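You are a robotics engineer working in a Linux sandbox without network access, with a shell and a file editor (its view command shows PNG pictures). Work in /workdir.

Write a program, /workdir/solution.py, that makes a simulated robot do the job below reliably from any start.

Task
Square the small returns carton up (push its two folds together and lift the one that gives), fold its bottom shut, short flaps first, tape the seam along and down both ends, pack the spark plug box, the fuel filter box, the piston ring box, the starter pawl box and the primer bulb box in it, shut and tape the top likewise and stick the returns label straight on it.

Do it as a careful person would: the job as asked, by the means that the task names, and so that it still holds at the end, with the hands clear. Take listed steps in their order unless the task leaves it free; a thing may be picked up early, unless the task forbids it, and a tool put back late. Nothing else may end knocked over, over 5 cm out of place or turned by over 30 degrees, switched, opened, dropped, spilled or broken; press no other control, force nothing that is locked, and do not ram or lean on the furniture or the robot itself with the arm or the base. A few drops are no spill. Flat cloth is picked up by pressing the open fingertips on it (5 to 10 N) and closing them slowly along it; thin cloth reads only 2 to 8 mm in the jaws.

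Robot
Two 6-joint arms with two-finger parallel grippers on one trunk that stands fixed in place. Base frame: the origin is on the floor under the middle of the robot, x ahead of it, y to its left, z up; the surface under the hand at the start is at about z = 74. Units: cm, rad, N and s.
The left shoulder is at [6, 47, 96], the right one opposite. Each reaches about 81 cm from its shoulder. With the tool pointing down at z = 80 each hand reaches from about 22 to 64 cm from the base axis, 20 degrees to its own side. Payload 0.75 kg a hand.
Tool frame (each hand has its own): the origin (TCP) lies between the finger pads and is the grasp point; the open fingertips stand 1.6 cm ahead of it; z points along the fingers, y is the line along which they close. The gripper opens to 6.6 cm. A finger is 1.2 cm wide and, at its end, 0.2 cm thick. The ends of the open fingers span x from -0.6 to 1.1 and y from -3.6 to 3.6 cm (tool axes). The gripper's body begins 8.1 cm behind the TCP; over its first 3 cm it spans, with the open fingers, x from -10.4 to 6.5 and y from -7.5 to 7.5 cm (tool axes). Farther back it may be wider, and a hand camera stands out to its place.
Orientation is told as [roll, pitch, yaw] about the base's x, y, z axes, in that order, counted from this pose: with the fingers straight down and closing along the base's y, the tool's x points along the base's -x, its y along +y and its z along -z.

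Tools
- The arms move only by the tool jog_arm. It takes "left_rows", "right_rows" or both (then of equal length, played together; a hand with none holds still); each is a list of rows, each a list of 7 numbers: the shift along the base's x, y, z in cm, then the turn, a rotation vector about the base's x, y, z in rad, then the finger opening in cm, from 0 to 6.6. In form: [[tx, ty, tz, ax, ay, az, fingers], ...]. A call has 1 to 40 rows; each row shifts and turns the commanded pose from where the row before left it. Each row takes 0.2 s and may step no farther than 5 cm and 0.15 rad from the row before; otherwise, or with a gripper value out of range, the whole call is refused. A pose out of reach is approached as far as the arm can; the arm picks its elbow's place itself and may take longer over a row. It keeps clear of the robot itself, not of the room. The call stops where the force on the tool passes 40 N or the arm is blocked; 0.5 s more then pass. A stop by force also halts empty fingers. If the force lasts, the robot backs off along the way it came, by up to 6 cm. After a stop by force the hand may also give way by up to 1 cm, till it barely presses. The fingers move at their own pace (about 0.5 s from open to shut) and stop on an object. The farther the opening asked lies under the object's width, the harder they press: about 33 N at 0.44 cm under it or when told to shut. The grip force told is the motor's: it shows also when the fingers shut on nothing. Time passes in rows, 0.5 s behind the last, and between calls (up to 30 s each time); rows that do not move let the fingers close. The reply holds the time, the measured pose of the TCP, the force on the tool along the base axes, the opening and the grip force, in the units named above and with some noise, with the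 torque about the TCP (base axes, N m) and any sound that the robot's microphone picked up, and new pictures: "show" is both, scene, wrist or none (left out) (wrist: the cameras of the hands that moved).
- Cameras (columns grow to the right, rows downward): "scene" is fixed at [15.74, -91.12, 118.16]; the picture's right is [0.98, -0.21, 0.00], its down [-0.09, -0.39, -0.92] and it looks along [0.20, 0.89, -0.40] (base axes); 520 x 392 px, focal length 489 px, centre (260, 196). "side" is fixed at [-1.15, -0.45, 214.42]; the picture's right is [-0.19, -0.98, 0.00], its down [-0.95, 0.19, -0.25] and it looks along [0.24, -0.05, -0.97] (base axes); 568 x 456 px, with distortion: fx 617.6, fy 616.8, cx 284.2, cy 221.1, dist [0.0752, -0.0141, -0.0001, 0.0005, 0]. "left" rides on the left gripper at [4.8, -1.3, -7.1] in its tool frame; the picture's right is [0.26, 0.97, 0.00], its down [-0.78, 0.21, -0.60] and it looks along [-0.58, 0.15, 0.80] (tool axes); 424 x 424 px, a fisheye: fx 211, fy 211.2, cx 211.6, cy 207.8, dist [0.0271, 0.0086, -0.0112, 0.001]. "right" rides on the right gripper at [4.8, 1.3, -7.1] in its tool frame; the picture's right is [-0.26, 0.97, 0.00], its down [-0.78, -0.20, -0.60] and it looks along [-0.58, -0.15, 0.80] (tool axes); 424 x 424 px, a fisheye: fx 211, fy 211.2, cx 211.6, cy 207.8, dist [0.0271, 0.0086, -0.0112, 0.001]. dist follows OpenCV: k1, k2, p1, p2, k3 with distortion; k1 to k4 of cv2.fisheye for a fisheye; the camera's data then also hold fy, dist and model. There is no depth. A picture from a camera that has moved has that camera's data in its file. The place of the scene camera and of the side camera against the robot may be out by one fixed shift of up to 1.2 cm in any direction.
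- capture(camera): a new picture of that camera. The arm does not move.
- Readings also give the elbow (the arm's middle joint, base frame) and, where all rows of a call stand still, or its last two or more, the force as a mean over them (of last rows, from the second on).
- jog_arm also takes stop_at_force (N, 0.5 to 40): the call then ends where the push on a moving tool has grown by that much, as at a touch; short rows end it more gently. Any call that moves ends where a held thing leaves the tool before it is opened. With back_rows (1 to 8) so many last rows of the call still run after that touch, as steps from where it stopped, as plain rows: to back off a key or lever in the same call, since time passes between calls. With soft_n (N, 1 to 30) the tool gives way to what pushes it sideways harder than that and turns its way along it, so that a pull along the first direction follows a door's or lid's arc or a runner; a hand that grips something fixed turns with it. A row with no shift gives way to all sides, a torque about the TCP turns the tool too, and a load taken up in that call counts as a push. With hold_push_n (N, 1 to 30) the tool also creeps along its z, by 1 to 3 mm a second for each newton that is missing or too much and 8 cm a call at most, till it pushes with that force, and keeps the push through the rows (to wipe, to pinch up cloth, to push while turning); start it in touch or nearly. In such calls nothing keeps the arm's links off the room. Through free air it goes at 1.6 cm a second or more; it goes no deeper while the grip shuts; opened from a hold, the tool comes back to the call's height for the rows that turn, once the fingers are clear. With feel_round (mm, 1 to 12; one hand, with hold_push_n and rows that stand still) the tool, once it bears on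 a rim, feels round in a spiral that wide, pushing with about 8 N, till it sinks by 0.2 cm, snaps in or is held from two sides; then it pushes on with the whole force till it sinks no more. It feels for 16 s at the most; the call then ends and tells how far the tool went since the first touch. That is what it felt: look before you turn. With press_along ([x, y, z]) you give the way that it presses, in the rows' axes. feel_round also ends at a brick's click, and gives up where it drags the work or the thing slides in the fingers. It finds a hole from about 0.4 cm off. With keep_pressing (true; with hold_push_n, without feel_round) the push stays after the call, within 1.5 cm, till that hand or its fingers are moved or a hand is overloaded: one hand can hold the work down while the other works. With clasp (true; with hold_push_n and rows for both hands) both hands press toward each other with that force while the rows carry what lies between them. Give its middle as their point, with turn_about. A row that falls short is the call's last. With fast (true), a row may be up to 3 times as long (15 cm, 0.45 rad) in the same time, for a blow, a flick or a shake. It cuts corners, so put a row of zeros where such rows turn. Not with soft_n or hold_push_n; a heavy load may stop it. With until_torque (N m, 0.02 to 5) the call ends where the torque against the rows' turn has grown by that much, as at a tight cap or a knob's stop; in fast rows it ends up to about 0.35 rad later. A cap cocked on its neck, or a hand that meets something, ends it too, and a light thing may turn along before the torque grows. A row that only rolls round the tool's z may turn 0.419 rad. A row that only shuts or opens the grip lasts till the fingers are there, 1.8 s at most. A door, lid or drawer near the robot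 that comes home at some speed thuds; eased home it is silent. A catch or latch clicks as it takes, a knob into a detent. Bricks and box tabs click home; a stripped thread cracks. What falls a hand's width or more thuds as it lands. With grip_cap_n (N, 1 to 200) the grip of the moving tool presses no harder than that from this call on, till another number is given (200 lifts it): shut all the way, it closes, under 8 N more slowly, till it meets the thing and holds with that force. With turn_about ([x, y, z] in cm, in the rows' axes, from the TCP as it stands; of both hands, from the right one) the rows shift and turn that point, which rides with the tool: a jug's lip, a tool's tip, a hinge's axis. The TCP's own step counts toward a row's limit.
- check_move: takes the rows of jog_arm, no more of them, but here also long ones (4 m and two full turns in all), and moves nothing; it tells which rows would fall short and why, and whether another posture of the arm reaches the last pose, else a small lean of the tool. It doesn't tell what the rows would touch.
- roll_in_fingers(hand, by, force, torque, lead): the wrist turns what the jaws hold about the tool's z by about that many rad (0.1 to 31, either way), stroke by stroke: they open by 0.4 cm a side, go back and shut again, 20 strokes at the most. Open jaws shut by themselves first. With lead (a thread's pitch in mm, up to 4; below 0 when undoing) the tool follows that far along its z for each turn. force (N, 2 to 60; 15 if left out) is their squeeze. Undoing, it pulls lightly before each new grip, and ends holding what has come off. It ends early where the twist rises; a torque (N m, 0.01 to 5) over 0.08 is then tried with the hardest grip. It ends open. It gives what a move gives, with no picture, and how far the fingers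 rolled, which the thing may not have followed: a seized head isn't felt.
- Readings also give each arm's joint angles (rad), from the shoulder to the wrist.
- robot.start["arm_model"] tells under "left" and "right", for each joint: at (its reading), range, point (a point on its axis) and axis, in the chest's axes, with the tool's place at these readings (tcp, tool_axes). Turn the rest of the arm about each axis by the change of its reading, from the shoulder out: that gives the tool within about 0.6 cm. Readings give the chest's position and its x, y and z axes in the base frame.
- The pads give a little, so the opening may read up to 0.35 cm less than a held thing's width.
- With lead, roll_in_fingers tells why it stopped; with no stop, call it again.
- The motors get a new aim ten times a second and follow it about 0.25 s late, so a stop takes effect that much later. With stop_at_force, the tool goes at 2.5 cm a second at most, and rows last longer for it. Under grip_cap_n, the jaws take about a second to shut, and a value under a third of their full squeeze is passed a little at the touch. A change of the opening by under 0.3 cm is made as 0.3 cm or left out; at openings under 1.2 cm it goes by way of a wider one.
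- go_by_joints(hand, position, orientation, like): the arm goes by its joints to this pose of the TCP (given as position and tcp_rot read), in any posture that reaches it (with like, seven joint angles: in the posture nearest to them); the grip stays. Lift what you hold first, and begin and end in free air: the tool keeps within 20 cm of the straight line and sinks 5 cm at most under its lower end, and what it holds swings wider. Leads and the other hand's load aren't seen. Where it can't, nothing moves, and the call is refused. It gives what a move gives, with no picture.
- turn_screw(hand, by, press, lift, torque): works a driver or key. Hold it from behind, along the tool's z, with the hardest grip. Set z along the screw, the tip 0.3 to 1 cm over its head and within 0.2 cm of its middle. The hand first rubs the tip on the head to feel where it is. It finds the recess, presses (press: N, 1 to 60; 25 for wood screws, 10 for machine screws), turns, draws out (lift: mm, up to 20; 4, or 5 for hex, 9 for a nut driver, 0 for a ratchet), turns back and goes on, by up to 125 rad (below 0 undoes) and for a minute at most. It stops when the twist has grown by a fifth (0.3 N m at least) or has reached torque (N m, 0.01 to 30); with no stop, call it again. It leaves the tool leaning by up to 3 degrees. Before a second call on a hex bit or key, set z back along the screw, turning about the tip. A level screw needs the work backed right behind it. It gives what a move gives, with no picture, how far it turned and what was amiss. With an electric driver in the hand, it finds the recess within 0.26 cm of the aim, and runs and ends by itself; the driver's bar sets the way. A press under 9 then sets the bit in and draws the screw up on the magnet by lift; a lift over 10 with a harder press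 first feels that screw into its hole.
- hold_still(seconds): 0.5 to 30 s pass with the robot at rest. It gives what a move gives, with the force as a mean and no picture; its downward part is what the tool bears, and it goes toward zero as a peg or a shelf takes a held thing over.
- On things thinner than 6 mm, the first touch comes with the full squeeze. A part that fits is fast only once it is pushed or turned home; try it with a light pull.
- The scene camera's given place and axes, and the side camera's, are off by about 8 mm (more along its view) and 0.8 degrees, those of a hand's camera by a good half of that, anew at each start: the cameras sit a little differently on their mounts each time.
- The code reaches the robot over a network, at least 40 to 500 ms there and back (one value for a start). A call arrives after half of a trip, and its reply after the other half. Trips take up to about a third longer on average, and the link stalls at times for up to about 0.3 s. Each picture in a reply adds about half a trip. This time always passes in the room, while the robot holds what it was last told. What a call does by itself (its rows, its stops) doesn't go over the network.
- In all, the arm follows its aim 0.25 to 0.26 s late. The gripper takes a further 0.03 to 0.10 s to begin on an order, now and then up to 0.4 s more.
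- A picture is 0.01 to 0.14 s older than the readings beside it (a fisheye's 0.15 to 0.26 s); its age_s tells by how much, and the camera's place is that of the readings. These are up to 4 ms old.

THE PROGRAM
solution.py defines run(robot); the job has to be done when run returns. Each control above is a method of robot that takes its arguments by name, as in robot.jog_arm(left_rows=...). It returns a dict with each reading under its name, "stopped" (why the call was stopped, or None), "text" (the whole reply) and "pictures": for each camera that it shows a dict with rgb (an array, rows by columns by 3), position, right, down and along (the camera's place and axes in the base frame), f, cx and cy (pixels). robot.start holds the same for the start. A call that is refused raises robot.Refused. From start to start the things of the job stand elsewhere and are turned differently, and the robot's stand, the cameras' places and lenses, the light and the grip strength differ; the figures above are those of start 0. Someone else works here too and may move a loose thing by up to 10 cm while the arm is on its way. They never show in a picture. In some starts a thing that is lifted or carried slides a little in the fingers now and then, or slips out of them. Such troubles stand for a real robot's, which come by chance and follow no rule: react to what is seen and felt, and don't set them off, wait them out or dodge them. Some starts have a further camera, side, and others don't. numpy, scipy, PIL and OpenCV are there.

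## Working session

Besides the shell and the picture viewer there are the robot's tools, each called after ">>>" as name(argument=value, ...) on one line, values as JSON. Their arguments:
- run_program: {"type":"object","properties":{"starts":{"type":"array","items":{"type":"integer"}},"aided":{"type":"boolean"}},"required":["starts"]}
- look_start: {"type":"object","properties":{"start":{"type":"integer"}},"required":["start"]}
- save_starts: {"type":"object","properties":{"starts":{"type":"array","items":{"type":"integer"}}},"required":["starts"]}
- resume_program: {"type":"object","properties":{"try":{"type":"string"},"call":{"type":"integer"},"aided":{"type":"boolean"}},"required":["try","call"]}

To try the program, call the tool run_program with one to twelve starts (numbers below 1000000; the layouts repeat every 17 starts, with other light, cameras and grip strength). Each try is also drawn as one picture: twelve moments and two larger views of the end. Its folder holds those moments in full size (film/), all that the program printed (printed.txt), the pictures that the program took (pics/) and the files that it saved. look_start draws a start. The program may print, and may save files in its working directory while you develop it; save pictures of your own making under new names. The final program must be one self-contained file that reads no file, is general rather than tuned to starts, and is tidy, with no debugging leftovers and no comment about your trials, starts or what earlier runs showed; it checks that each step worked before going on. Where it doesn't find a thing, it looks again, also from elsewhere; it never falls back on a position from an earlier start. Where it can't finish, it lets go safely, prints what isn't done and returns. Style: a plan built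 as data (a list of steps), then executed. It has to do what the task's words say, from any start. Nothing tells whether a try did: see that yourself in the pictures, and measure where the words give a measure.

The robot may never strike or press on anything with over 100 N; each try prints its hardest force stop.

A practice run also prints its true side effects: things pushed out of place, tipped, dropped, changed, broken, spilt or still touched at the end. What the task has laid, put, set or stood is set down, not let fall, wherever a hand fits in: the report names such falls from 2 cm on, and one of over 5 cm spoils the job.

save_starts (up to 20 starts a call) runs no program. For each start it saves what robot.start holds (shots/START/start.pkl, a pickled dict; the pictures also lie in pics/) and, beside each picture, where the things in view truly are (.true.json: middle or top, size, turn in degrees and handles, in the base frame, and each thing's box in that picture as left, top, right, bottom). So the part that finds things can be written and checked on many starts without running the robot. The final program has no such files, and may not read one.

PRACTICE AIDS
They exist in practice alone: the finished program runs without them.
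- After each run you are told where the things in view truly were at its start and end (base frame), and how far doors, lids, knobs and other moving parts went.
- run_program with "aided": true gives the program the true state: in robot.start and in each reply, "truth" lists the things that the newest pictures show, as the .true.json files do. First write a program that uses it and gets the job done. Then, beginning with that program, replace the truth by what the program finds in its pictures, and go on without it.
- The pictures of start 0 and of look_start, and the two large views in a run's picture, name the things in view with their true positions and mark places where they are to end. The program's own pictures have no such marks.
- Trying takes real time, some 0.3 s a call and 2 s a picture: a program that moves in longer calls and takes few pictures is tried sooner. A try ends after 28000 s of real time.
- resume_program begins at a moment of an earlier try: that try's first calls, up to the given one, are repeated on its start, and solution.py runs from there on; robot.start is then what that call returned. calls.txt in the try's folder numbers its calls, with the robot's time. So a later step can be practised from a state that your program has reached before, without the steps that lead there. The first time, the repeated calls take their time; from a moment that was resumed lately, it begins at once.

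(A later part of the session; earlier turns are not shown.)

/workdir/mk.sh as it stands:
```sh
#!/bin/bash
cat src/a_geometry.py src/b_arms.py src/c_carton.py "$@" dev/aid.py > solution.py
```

```bash
cd /workdir && wc -l src/*.py dev/*.py mock.py mk.sh
```

```text
   99 src/a_geometry.py
  274 src/b_arms.py
   77 src/c_carton.py
  478 src/e_steps.py
   25 src/f_plan.py
  108 dev/aid.py
  107 dev/base.py
   29 dev/e1.py
   29 dev/e2.py
   32 dev/e3.py
   42 dev/e4.py
   14 dev/e5.py
   22 dev/e6.py
   46 dev/g1.py
   87 dev/g2.py
  146 dev/m1.py
   24 dev/m2.py
   78 dev/matfit.py
  185 dev/motion0.py
   31 dev/truth_eyes.py
   50 dev/util.py
   15 dev/vt.py
   18 dev/x1.py
   36 mock.py
    2 mk.sh
 2054 total
```

```bash
cd /workdir && cat src/a_geometry.py src/b_arms.py
```

```text
import copy
import math
import re

import cv2
import numpy as np
from scipy.optimize import least_squares, minimize
from scipy.spatial.transform import Rotation

# ---------------------------------------------------------------- geometry

EX, EY, EZ = np.eye(3)
TABLE, MAT = 74.0, 74.2


class Failed(Exception):
    """A step could not be done."""


def vec(*values):
    return np.array(values, float)


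def norm(v):
    return float(np.linalg.norm(v))


def unit(v):
    return np.asarray(v, float) / norm(v)


def sind(deg):
    return math.sin(math.radians(deg))


def cosd(deg):
    return math.cos(math.radians(deg))


def wrap(deg, period=360):
    return (deg + period / 2) % period - period / 2


def heading(deg):
    return vec(cosd(deg), sind(deg), 0)


def azimuth(v):
    return math.degrees(math.atan2(v[1], v[0]))


def turned(rotvec):
    return Rotation.from_rotvec(rotvec).as_matrix()


def rot(axis, deg):
    return turned(unit(axis) * math.radians(deg))


def rotvec(R):
    return Rotation.from_matrix(R).as_rotvec()


def tool(z, x=None, y=None):
    """Tool axes with the fingers along z and its x (camera side) or y (closing line) as near as can be to the one given."""
    z = unit(z)
    y = np.cross(z, x) if y is None else np.asarray(y, float)
    y = unit(y - z * (y @ z))
    return np.column_stack([np.cross(y, z), y, z])


def leaning(toward, deg):
    """The direction that points down and by so many degrees toward a level direction."""
    return -EZ * cosd(deg) + toward * sind(deg)


def between(a, b, t):
    return a[0] + (b[0] - a[0]) * t, turned(rotvec(b[1] @ a[1].T) * t) @ a[1]


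class Solid:
    """A box with its middle, its axes (columns) and its size."""

    def __init__(self, middle, axes, size):
        self.p, self.R, self.half = np.asarray(middle, float), np.asarray(axes, float), np.asarray(size, float) / 2

    def distance(self, points):
        d = np.abs((points - self.p) @ self.R) - self.half
        return np.linalg.norm(np.maximum(d, 0), axis=-1) + np.minimum(d.max(-1), 0)

    def hides(self, eye, points, short=0.3):
        """Which of the points lie behind this box as seen from the eye."""
        o, d = (eye - self.p) @ self.R, (points - eye) @ self.R
        d = np.where(np.abs(d) < 1e-9, 1e-9, d)
        a, b = (-self.half - o) / d, (self.half - o) / d
        enter, leave = np.minimum(a, b).max(-1), np.maximum(a, b).min(-1)
        return (enter < leave) & (leave > 0) & (enter < 1 - short / np.linalg.norm(d, axis=-1))


# ---------------------------------------------------------------- arms

HANDS = ('left', 'right')
SIDE = {'left': -1, 'right': 1}
OPEN = 6.6
UPPER, BEND, FORE, WRIST = math.hypot(30, 6), math.atan2(6, 30), 30.0, 20.0
LOW = vec(-3.05, -1.80, 0.06, -3.05, -1.82, -3.05)
HIGH = vec(3.05, 1.21, 3.08, 3.05, 2.18, 3.05)
FRICTION = np.radians([0.16, 0.48, 0.11, 0.17, 0.25, 0.14])  # how far each joint trails its aim
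LOADED = np.radians([0, 0.082, 0.082, 0, 0, 0])  # and how much farther for each N m on it
SAG = np.radians([0, 0.188, 0.094, 0.5, 0.4, 0.9])  # how far each N m bends it
TIP = vec(0.3, 0, 1.6)  # the point between the fingertips, from the TCP: every pose below is that of this point
DOWN = np.diag([-1.0, 1.0, -1.0])
EMPTY = 0.0, np.zeros(3)


def about_z(a):
    c, s = math.cos(a), math.sin(a)
    return np.array([[c, -s, 0], [s, c, 0], [0, 0, 1.0]])


def about_y(a):
    c, s = math.cos(a), math.sin(a)
    return np.array([[c, 0, s], [0, 1.0, 0], [-s, 0, c]])


def shoulder(hand):
    return vec(6, -47 * SIDE[hand], 96)


def links(hand, q):
    """Elbow, wrist and tool axes at these joint angles."""
    s = SIDE[hand]
    waist = about_z(s * q[0])
    elbow = shoulder(hand) + UPPER * (waist @ about_y(q[1] + BEND))[:, 2]
    fore = waist @ about_y(q[1] + q[2])
    return elbow, elbow + FORE * fore[:, 2], fore @ about_z(s * q[3]) @ about_y(q[4]) @ about_z(s * q[5])


def forward(hand, q):
    _, wrist, R = links(hand, q)
    return wrist + R @ (TIP + WRIST * EZ), R


def inverse(hand, p, R, near=None):
    """Joint angles for a pose, and the margin to the nearest limit (below zero: out of reach)."""
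    s = SIDE[hand]
    w = p - R @ (TIP + WRIST * EZ) - shoulder(hand)
    spare = (UPPER + FORE - 0.6 - norm(w)) / 10
    d = min(max(norm(w), 5), UPPER + FORE - 0.3)
    waist = math.atan2(w[1], w[0])
    lean = math.atan2(math.hypot(w[0], w[1]), w[2])
    upper = lean - math.acos((UPPER ** 2 + d * d - FORE ** 2) / (2 * UPPER * d)) - BEND
    fore = lean + math.acos((FORE ** 2 + d * d - UPPER ** 2) / (2 * FORE * d))
    M = (about_z(waist) @ about_y(fore)).T @ R
    pitch = math.acos(np.clip(M[2, 2], -1, 1))
    roll, spin = s * math.atan2(M[1, 2], M[0, 2]), s * math.atan2(M[2, 1], -M[2, 0])
    q = vec(s * waist, upper, fore - upper, roll, pitch, spin)
    if near is not None:
        flipped = vec(*q[:3], wrap(roll + math.pi, math.tau), -pitch, wrap(spin + math.pi, math.tau))
        q = min(q, flipped, key=lambda o: np.abs(o - near).sum())
    return q, min(spare, (q - LOW).min(), (HIGH - q).min())


def within_reach(hand, p, R):
    """The pose, with the tool leaned away from its shoulder as far as the arm's length asks."""
    for _ in range(20):
        w = p - R @ (TIP + WRIST * EZ) - shoulder(hand)
        if norm(w) < 58.5:
            break
        R = turned(unit(np.cross(R[:, 2], w)) * (norm(w) - 58.45) / 22) @ R
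    return p, R


def weight_moments(hand, q, load):
    """What the arm's own weight and its load (kg, and where in the hand) do to each joint, in N m."""
    s, top = SIDE[hand], shoulder(hand)
    elbow, wrist, R = links(hand, q)
    level = about_z(s * q[0])[:, 1]
    fore = (wrist - elbow) / FORE
    axes = (s * EZ, level, level, s * fore, rot(fore, s * math.degrees(q[3])) @ level, s * R[:, 2])
    masses = ((0.8, (top + elbow) / 2, 2), (0.85, (elbow + wrist) / 2, 3), (0.9, wrist + R @ vec(-1.5, 0, 9), 6),
              (load[0], wrist + R @ (TIP + WRIST * EZ + load[1]), 6))
    return vec(*(sum(np.cross(at - pivot, -0.098 * mass * EZ) @ axis for mass, at, last in masses if j < last)
                 for j, (pivot, axis) in enumerate(zip((top, top, elbow, elbow, wrist, wrist), axes))))


def hand_points(opening):
    """Points on the outside of a hand, in tool axes from the point between its fingertips."""
    points = []
    for back in (0, 0.7, 1.5, 2.5, 3.5, 4.5, 5.5, 7.3, 9.2):
        half, thick = min(0.6 + 0.37 * back, 3.2), min(0.2 + 0.39 * back, 2.3)
        points += [(x * half, s * (opening / 2 + y * thick), -back) for x in (-1, 0, 1) for y in (0, 1) for s in (-1, 1)]
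    points += [(x * (3.0 - 0.12 * abs(y)) - 0.3, y, z) for x in (-1, 0, 1) for y in np.linspace(-7.7, 7.7, 9) for z in (-9.4, -12.5)]
    points += [(x, y, z) for x, z in ((4, -8.6), (5.4, -8.1), (6.3, -9.3), (5.2, -10.6)) for y in (-2.2, 0, 2.2)]
    points += [(x, y, z) for x, z in ((-5.5, -13), (-7, -12), (-8.6, -11.2), (-10.2, -11.6), (-11.2, -13.8), (-7.5, -16)) for y in (-2.3, 0, 2.3)]
    points += [(x, y, z) for x in (-3, 2.6) for y in (-2.8, 2.8) for z in (-15, -18, -21.6, -24)]
    return np.array(points, float)


def clearance(pose, opening, solids, skip=0):
    """Least distance from a hand at this pose to the solids, leaving out so many cm of the fingers' ends."""
    points = hand_points(opening)
    points = pose[0] + points[-points[:, 2] >= skip] @ pose[1].T
    return min((s.distance(points).min() for s in solids), default=99.0)


class Arm:
    """One arm: its joint offsets, what it was last told, and where it truly is."""

    def __init__(self, hand, reply):
        self.hand = hand
        self.offset = np.zeros(6)
        self.mount = np.zeros(6)
        self.bias = np.zeros(6)
        self.lead = np.zeros(6)
        self.load = EMPTY
        self.grip = OPEN
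        self.read(reply)
        self.rest()
        self.sent = forward(hand, self.joints - SAG * weight_moments(hand, self.joints, EMPTY))

    def read(self, reply):
        hand = self.hand
        R = Rotation.from_euler('xyz', reply[hand + '_tcp_rot']).as_matrix() @ DOWN
        self.told = np.array(reply[hand + '_position'], float) + R @ TIP, R
        self.joints = np.delete(np.array(reply[hand + '_joint angles'], float), 2)
        self.force = np.array(reply[hand + '_contact_force'], float)
        self.opening = reply[hand + '_opening']

    @property
    def pose(self):
        (p, R), (a, A), (b, B) = self.told, forward(self.hand, self.joints), forward(self.hand, self.joints + self.offset)
        return p + b - a, B @ A.T @ R

    @property
    def error(self):
        return self.pose[0] - self.aim[0]

    def rest(self):
        """Take the arm's aim to be where it is, as the robot does after a stop."""
        self.sent, self.aim, self.q = self.told, self.pose, self.joints + self.offset
        self.driven = self.q - self.bias

    def learn(self):
        """In free air, what is left between the aim and the hand is allowed for from now on."""
        self.bias = self.bias + np.clip(self.joints + self.offset - self.q, -0.03, 0.03)

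    def row_to(self, q, grip):
        """The row that takes the hand to these true joint angles, with friction and sag allowed for, and whether it gets there."""
        self.aim, self.q, self.grip = forward(self.hand, q), q, grip
        driven, moments = q - self.bias, weight_moments(self.hand, q, self.load)
        band = 0.92 * (FRICTION + LOADED * np.abs(moments))
        self.lead, self.driven = np.clip(self.lead + 12 * (driven - self.driven), -band, band), driven
        p, R = forward(self.hand, np.clip(driven - self.offset + self.lead - SAG * moments, LOW, HIGH))
        tcp = self.sent[0] - self.sent[1] @ TIP
        shift, turn = p - R @ TIP - tcp, rotvec(R @ self.sent[1].T)
        share = min(1, 4.9 / (norm(shift) + 1e-9), 0.148 / (norm(turn) + 1e-9))
        R = turned(turn * share) @ self.sent[1]
        self.sent = tcp + shift * share + R @ TIP, R
        return [round(float(v), 5) for v in (*shift * share, *turn * share, grip)], share == 1


class Hands:
    """Moves both arms along true poses."""

    def __init__(self, robot):
        self.robot = robot
        self.arms = {hand: Arm(hand, robot.start) for hand in HANDS}
        self.sounds = []

    def __getitem__(self, hand):
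        return self.arms[hand]

    def call(self, name, **arguments):
        reply = getattr(self.robot, name)(**arguments)
        if 'left_tcp_rot' in reply:
            for arm in self.arms.values():
                arm.read(reply)
        self.sounds += [word for line in re.findall('heard: (.*)', reply['text']) for word in re.findall('[a-z]+', line)]
        return reply

    def heard(self, sound):
        """Whether this sound has been heard since it was last asked for."""
        heard, self.sounds = sound in self.sounds, [other for other in self.sounds if other != sound]
        return heard

    def play(self, tracks, wait=0, **options):
        """Runs tracks (hand: list of joint angles with an opening, one a row); tells why it stopped, if it did."""
        rows, before = [], {hand: self[hand].q for hand in tracks}
        for k in range(max(map(len, tracks.values()))):
            goal = {hand: track[min(k, len(track) - 1)] for hand, track in tracks.items()}
            n = max(self.rows_between(hand, before[hand], q, 4.4, 0.13) for hand, (q, _) in goal.items())
            rows += [{hand: (before[hand] + (q - before[hand]) * (i + 1) / n, grip) for hand, (q, grip) in goal.items()} for i in range(n)]
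            before = {hand: q for hand, (q, _) in goal.items()}
        rows += rows[-1:] * wait
        while rows:
            part = {hand + '_rows': [] for hand in tracks}
            for _ in range(40):
                steps = {hand: self[hand].row_to(*rows[0][hand]) for hand in tracks}
                for hand, (row, _) in steps.items():
                    part[hand + '_rows'].append(row)
                if all(there for _, there in steps.values()):
                    rows.pop(0)
                if not rows:
                    break
            stopped = self.call('jog_arm', show='none', **part, **options)['stopped']
            if stopped:
                for hand in tracks:
                    self[hand].rest()
                return stopped
        return None

    @staticmethod
    def rows_between(hand, a, b, step, turn):
        poses = [forward(hand, a + (b - a) * t) for t in np.linspace(0, 1, 5)]
        longest = max(max(norm(u[0] - v[0]) / step, norm(rotvec(u[1] @ v[1].T)) / turn) for u, v in zip(poses, poses[1:]))
        return max(1, math.ceil(max(4 * longest, np.abs(b - a).max() / 0.25) - 1e-6))

    def move(self, step=3.0, turn=0.11, wait=0, **goals):
        """Straight lines through the waypoints (position, axes, opening) of each hand; what is left out stays."""
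        paths = {hand: goals.pop(hand) for hand in HANDS if hand in goals}
        paths = {hand: path if isinstance(path, list) else [path] for hand, path in paths.items()}
        at = {hand: (*self[hand].aim, self[hand].grip) for hand in paths}
        q = {hand: self[hand].q for hand in paths}
        tracks = {hand: [] for hand in paths}
        for k in range(max(map(len, paths.values()))):
            to = {}
            for hand, path in paths.items():
                point = (*path[min(k, len(path) - 1)], None, None, None)
                to[hand] = tuple(old if new is None else new for old, new in zip(at[hand], point))
            n = max(1, *(math.ceil(max(norm(to[h][0] - at[h][0]) / step, norm(rotvec(to[h][1] @ at[h][1].T)) / turn) - 1e-6) for h in paths))
            for hand in paths:
                for i in range(n):
                    q[hand] = self.solve(hand, between(at[hand], to[hand], (i + 1) / n), q[hand])
                    tracks[hand].append((q[hand], to[hand][2]))
            at = to
        return self.play(tracks, wait, **goals)

    def follow(self, poses, **options):
        """Both hands through a list of waypoints, each of which names the hands."""
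        return self.move(**{hand: [pose[hand] for pose in poses] for hand in poses[0]}, **options)

    def shift(self, step=3.0, **shifts):
        return self.move(step=step, **{hand: (self[hand].aim[0] + shift,) for hand, shift in shifts.items()})

    def solve(self, hand, pose, near):
        q, margin = inverse(hand, *pose, near)
        if margin < -0.15 or np.abs(q - near).max() > 2.0:
            raise Failed('the %s hand cannot get there' % hand)
        return q

    def swing(self, **goals):
        """A move through free air, evenly in all joints."""
        tracks = {hand: [(inverse(hand, *goal[:2])[0], goal[2] if len(goal) > 2 else self[hand].grip)] for hand, goal in goals.items()}
        stopped = self.play(tracks, 1)
        for hand in goals:
            self[hand].learn()
        return stopped

    def settle(self, tolerance=0.15, **goals):
        """A move that ends in free air, with what the soft joints leave over taken out."""
        hands = [hand for hand in HANDS if hand in goals]
        stopped = self.move(wait=1, **goals)
        for _ in range(3):
            hands = [hand for hand in hands if norm(self[hand].error) > tolerance]
            if stopped or not hands:
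                break
            for hand in hands:
                self[hand].learn()
            stopped = self.move(wait=1, **{hand: () for hand in hands})
        return stopped
```

```bash
cd /workdir && cat src/c_carton.py src/f_plan.py dev/truth_eyes.py dev/aid.py mock.py mk.sh
```

```text
# ---------------------------------------------------------------- the carton

LONG, SHORT, BOARD = 22.0, 15.0, 0.35  # inside measures and the board's thickness
HINGE = {'long': 5.03, 'short': 4.68}  # from the middle to the flaps' hinges
FLAP = 7.55
RIM = HINGE['long'] + BOARD / 2
WALLS = ('front', 'right', 'back', 'left')


class Carton:
    """The carton's middle, its axes (x along the front wall to its left, y from the front wall inward, z from bottom to top),
    the angle between the front and right walls (0 flat, 90 square) and each flap's angle (0 in line with its wall, 90 shut)."""

    def __init__(self, p, R, angle=90.0):
        self.p, self.R, self.angle = p, R, angle
        self.flaps = {(wall, end): 0.0 for wall in WALLS for end in (-1, 1)}

    def wall(self, name):
        """The middle of a wall's inner face, its outward normal, its level direction and its width."""
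        long, short = self.R[:, 0], self.R @ vec(-cosd(self.angle), sind(self.angle), 0)
        along, across, width, depth = (long, short, LONG, SHORT) if name in ('front', 'back') else (short, long, SHORT, LONG)
        across = across * (1 if name in ('back', 'left') else -1)
        out = np.cross(self.R[:, 2], along)
        return self.p + across * depth / 2, out * np.sign(out @ across), along, width

    def flap(self, name, end, angle=None):
        """The middle of a flap's hinge, the way from it to the free edge, and the flap's outward normal."""
        middle, out, _, width = self.wall(name)
        angle = self.flaps[name, end] if angle is None else angle
        up = end * self.R[:, 2]
        hinge = middle + out * BOARD / 2 + up * HINGE['long' if width == LONG else 'short']
        return hinge, up * cosd(angle) - out * sind(angle), out * cosd(angle) + up * sind(angle)

    @property
    def seam(self):
        return unit(self.R[:, 0] * vec(1, 1, 0))

    @property
    def across(self):
        """The level direction square to the seam, away from the robot."""
        return np.cross(self.seam, EZ)

    @property
    def up(self):
        """The end that is uppermost: -1 for the bottom, 1 for the top."""
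        return 1 if self.R[2, 2] > 0 else -1

    @property
    def top(self):
        return self.p + RIM * EZ

    def long_wall(self, hand):
        """The long wall on this hand's side."""
        return 'front' if (hand == 'left') == (self.up > 0) else 'back'

    def panels(self):
        solids = {}
        for name in WALLS:
            middle, out, along, width = self.wall(name)
            height = 2 * HINGE['long' if width == LONG else 'short']
            solids[name] = Solid(middle + out * BOARD / 2, np.column_stack([along, self.R[:, 2], out]), (width, height, BOARD))
            for end in (-1, 1):
                hinge, way, normal = self.flap(name, end)
                solids[name, end] = Solid(hinge + way * FLAP / 2, np.column_stack([along, way, normal]), (width - 0.5, FLAP, BOARD))
        return solids



# ---------------------------------------------------------------- the other things

# The tape gun's axes: toward its nose, toward the side where the tape runs, and up as it lies on the table.
ROLLER, ROLLER_RADIUS, GUN_HALF = vec(14.2, -5.1, 0), 1.15, 2.9
GUN_GRASP, GUN_MASS = vec(-6.5, -1.7, -1.9), 0.45
BOXES = {'spark plug box': (8.8, 2.6, 2.6), 'fuel filter box': (7.5, 3.8, 3.4), 'piston ring box': (5.2, 5.2, 2.0),
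         'starter pawl box': (6.4, 4.2, 2.4), 'primer bulb box': (4.2, 4.0, 3.2)}
LABEL, FEEDER_TOP = (11.4, 7.6), 81.5

# ---------------------------------------------------------------- the plan

PLAN = [
    ('get ready', get_ready),
    ('slide', slide_carton),
    ('open', push_folds),
    ('stand', stand_up),
    ('square', square_up),
    ('swing', swing_round),
    ('short1', fold_short_flaps),
    ('long1', fold_long_flaps),
    ('gun1', take_gun),
    ('hold1', hold_seam),
    ('tape1', tape_seam),
    ('back1', return_gun),
    ('over', turn_over),
    ('spread', spread_flaps),
    *((name, pack_box, name) for name in SLOTS),
    ('short2', fold_short_flaps),
    ('long2', fold_long_flaps),
    ('gun2', take_gun),
    ('hold2', hold_seam),
    ('tape2', tape_seam),
    ('back2', return_gun),
]
class Eyes:
    def __init__(self, hands): self.hands = hands; self.home = None
    def calibrate(self):
        H = self.hands
        H['left'].offset = np.radians([-0.9, .1, -.8, 4.25, -.45, 2.3]); H['left'].mount = vec(*np.radians([.12, -.4, -.07]), -.43, .33, .4)
        H['right'].offset = np.radians([1.3, 0, 0, -3.25, -3.0, 5.05]); H['right'].mount = vec(*np.radians([-.15, -.2, .02]), -.65, -.03, .45)
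        for h in HANDS: sent = H[h].sent; H[h].rest(); H[h].sent = sent
        self.mat = vec(MATX, 0.7, MAT)
    def flat_carton(self):
        return self.carton(Carton(vec(MATX + 2, -4, 75), np.column_stack([EY, EZ, EX]), 2))
    def carton(self, c):
        class J: pass
        j = J(); j.hands = self.hands; j.carton = copy.deepcopy(c)
        if MOCK and c.angle < 5 and Log.calls > 3: j.carton.p = vec(MATX - np.interp(MATX, (36, 48), (0.5, 3)), -0.3, 75)
        return true_carton(j, 'scene', 'side')
    def gun(self):
        prior = self.mat + vec(11.3, -31.8, 2.7), rot(EZ, 10)
        return (true_gun(self, prior[1], 'scene') if self.home else None) or prior
    def held_gun(self, held):
        self.home = True
        q, S = self.hands['right'].pose
        t = true_gun(self, S @ held[1], 'scene')
        if t is None: return held
        held = S.T @ (t[0] + t[1] @ ROLLER - q), S.T @ t[1]
        print('   held', held[0], np.degrees(rotvec(held[1] @ DOWN)))
        return held
    def box(self, name):
        if MOCK: t = [t for t in pickle.load(open('/workdir/shots/0/boxes.pkl', 'rb')) if t['name'] == name][0]
        else: peek(self, 'scene', 'side'); t = Log.truth[name]
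        return np.array(t['centre'], float), rot(EZ, t['yaw']), BOXES[name]
MATX = float(__import__('os').environ.get('MATX', 42.1))
import pickle, glob, os
np.set_printoptions(precision=1, suppress=True, linewidth=200)
class Log:
    calls = 0; truth = {}; joints = []; loud = True
_call = Hands.call
def call(self, name, **a):
    r = _call(self, name, **a); Log.calls += 1; Log.last = r if 'left_tcp_rot' in r else {**Log.last, **r}
    for t in r.get('truth') or []: Log.truth[t['name'].replace('small returns ', '')] = t
    if name == 'jog_arm':
        s = []
        for h in HANDS:
            if h + '_rows' in a:
                A = self[h]; (p, R), (q, S) = A.aim, A.pose
                s.append('%s%s e%s r%.0f F%s o%.2f' % (h[0], q, q - p, math.degrees(norm(rotvec(S @ R.T))), np.round(A.force).astype(int), A.opening))
        extra = [l for l in r['text'].split('\n') if not l.startswith(('time', 'left_', 'right_', 'chest', 'left joints', 'right joints', 'truth'))]
        if Log.loud or r['stopped'] or extra: print('#%d' % Log.calls, ' '.join(s), r['stopped'] or '', ' | '.join(extra)[:200])
    return r
Hands.call = call
_solve = Hands.solve
def solve(self, hand, pose, near):
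    q, m = inverse(hand, *pose, near)
    if m < 0 or np.abs(q - near).max() > 0.7: print('WARN', hand, pose[0], 'margin %.2f' % m, near, q)
    return _solve(self, hand, pose, near)
Hands.solve = solve

def peek(job, *cams):
    Log.truth = {}
    for c in cams or ('scene',): job.hands.call('capture', camera=c)
def true_carton(job, *cams):
    peek(job, *cams); T = Log.truth; c = job.carton
    if MOCK: return c
    ang = [t['now'] if 'back' not in n else 180 - t['now'] for n, t in T.items() if n.endswith(' wall')]
    if ang: c.angle = float(np.mean(ang))
    for w in WALLS:
        for e, en in ((-1, 'bottom'), (1, 'top')):
            t = T.get('carton %s %s flap' % (w, en))
            if t: c.flaps[w, e] = t['now']
    p0, R0 = c.p, c.R
    def res(x):
        c.p, c.R = p0 + x[:3], turned(x[3:]) @ R0; r = list(x * 1e-3); P = c.panels()
        for w in WALLS:
            t = T.get('carton %s wall' % w if w != 'front' else 'carton')
            if t and w != 'front': r += list(P[w].p - t['centre'])
            for e, en in ((-1, 'bottom'), (1, 'top')):
                t = T.get('carton %s %s flap' % (w, en))
                if t: r += list(c.flap(w, e)[0] - t['pivot']) + list(P[w, e].p - t['centre'])
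        return r
    r = least_squares(res, np.zeros(6)); res(r.x)
    print('   CARTON#%d' % Log.calls, c.p, 'x az %.1f el %.1f' % (azimuth(c.R[:, 0]), math.degrees(math.asin(c.R[2, 0]))), 'z', np.round(c.R[:, 2] * 100).astype(int), 'angle %.1f' % c.angle,
          ' '.join('%s%s%d' % (w[0], 'bt'[e > 0], a) for (w, e), a in c.flaps.items() if abs(a) > 0.5), 'fit %.2f' % np.abs(r.fun).max(),
          [(n, {k: v for k, v in t.items() if k not in ('name', 'box')}) for n, t in T.items() if 'tape' in n and 'gun' not in n] or '')
    return c

def key(r): return '%08.2f_%s' % (r['time'], '_'.join('%.0f' % v for v in (*r['left_position'], *r['right_position'])))
MOCK = False
def run(robot):
    Log.last = robot.start
    for t in robot.start.get('truth') or []: Log.truth[t['name'].replace('small returns ', '')] = t
    done = -1
    if robot.start['time'] > 0.5:
        fs = sorted(glob.glob('/workdir/state/*.pkl'), key=lambda f: (f.split('/')[-1][:-4] != key(robot.start), abs(float(f.split('/')[-1][:8]) - robot.start['time']), -os.path.getmtime(f)))
        state, name, Log.calls = pickle.load(open(fs[0], 'rb'))
        print('resumed after', name, fs[0].split('/')[-1], key(robot.start))
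        job = Job(robot); thaw(job, state)
        done = [s[0] for s in PLAN].index(name)
    else:
        job = Job(robot)
    Log.hands = job.hands; Log.sent0 = {h: job.hands[h].sent for h in HANDS}
    for name, step, *args in PLAN[done + 1:]:
        try: step(job, *args)
        except Failed as e: print('FAILED', name, e); return
        if MOCK: print('==', name); continue
        job.hands.call('hold_still', seconds=0.5)
        print('== %s: call %d t%.0f' % (name, Log.calls, Log.last['time']))
        pickle.dump((freeze(job), name, Log.calls), open('/workdir/state/%s.pkl' % key(Log.last), 'wb'))
def pack(v):
    if type(v).__name__ in globals() and type(v) is globals()[type(v).__name__] and hasattr(v, '__dict__'):
        return ('@', type(v).__name__, {k: pack(x) for k, x in v.__dict__.items() if k != 'robot'})
    if isinstance(v, dict): return {k: pack(x) for k, x in v.items()}
    if isinstance(v, list): return [pack(x) for x in v]
    return v
def unpack(v):
    if isinstance(v, tuple) and len(v) == 3 and isinstance(v[0], str) and v[0] == '@':
        o = object.__new__(globals()[v[1]]); o.__dict__.update({k: unpack(x) for k, x in v[2].items()}); return o
    if isinstance(v, dict): return {k: unpack(x) for k, x in v.items()}
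    if isinstance(v, list): return [unpack(x) for x in v]
    return v
def freeze(job): return pack(job)
def thaw(job, state):
    robot = job.hands.robot; job.__dict__.update(unpack(state).__dict__); job.hands.robot = robot
    for a in job.hands.arms.values():
        a.read(robot.start)
        if isinstance(a.bias, tuple):
            a.sent = a.sent[0] + a.bias[0], a.sent[1] @ a.bias[1]; a.bias = np.zeros(6); a.load = EMPTY; a.driven = a.q

def true_gun(job, prior, *cams):
    peek(job, *cams)
    if MOCK: return None
    for c in ('side', 'scene', 'left', 'right'):
        if 'red tape gun' not in Log.truth: job.hands.call('capture', camera=c)
    t = Log.truth.get('red tape gun')
    if not t: print('   no gun in truth'); return None
    c = np.array(t['centre'], float); h = np.array(t['handles'][0], float)
    def res(x):
        G = turned(x) @ prior
        return [*((c + G @ vec(-9.34, -1.70, 0) - h) / 0.05), (math.degrees(math.acos(np.clip(G[2, 2], -1, 1))) - t.get('tilt', 0)) / 0.3,
                wrap(azimuth(G[:, 0]) - t['yaw']) / 0.3 * math.hypot(G[0, 0], G[1, 0]), *(x / 0.5)]
    return c, turned(least_squares(res, vec(0.01, 0.01, 0.01)).x) @ prior
"""kinematic dry run of solution.py:  python mock.py [state-key-prefix]"""
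import sys,pickle,glob,numpy as np,os
from scipy.spatial.transform import Rotation as Rot
import solution as S
S.MOCK=True; S.Log.loud=len(sys.argv)>2
class R:
    class Refused(Exception): pass
    def __init__(s):
        s.start=pickle.load(open('shots/0/start.pkl','rb')); s.t=0
        s.q={h:np.delete(np.array(s.start[h+'_joint angles']),2) for h in S.HANDS}; s.g={h:6.6 for h in S.HANDS}
        if len(sys.argv)>1 and sys.argv[1]!='-':
            f=max((f for f in glob.glob('state/*.pkl') if pickle.load(open(f,'rb'))[1]==sys.argv[1]),key=os.path.getmtime)
            j=S.unpack(pickle.load(open(f,'rb'))[0]); s.t=float(f[6:14])
            for h in S.HANDS: s.q[h]=j.hands[h].q-j.hands[h].offset; s.g[h]=j.hands[h].grip
            s.start={**s.start,**s.reply()}
        s.c=None
    def reply(s):
        r=dict(time=s.t,stopped=None,text='',pictures={})
        for h in S.HANDS:
            p,M=S.forward(h,s.q[h])
            r.update({h+'_position':p-M@S.TIP,h+'_tcp_rot':Rot.from_matrix(M@S.DOWN).as_euler('xyz'),h+'_joint angles':np.insert(s.q[h],2,0),h+'_contact_force':[0,0,0],h+'_opening':s.g[h],h+'_gripper_force':0,h+'_moment':[0,0,0]})
        return r
    def jog_arm(s,**k):
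        A=S.Log.hands
        if s.c is None: s.c={h:S.inverse(h,*S.Log.sent0[h],s.q[h])[0] for h in S.HANDS}
        for h in S.HANDS:
            for row in k.get(h+'_rows',[]):
                assert np.linalg.norm(row[:3])<=5 and np.linalg.norm(row[3:6])<=0.15 and 0<=row[6]<=6.6,row
                p,M=S.forward(h,s.c[h]); M2=Rot.from_rotvec(row[3:6]).as_matrix()@M
                s.c[h]=S.inverse(h,p-M@S.TIP+row[:3]+M2@S.TIP,M2,s.c[h])[0]; s.g[h]=row[6]
                m=S.weight_moments(h,s.q[h],A[h].load); b=0.92*(S.FRICTION+S.LOADED*abs(m)); z=s.c[h]+S.SAG*m; s.q[h]=np.clip(s.q[h],z-b,z+b)
        s.t+=0.5+0.2*len(k.get('left_rows',k.get('right_rows'))); return s.reply()
    def capture(s,camera): return dict(time=s.t,pictures={camera:s.start.get('pictures',{}).get(camera)},text='',stopped=None)
    def check_move(s,**k): return dict(text='',stopped=None)
    def hold_still(s,seconds): s.t+=seconds; return s.reply()
S.run(R())
#!/bin/bash
cat src/a_geometry.py src/b_arms.py src/c_carton.py "$@" dev/aid.py > solution.py
```

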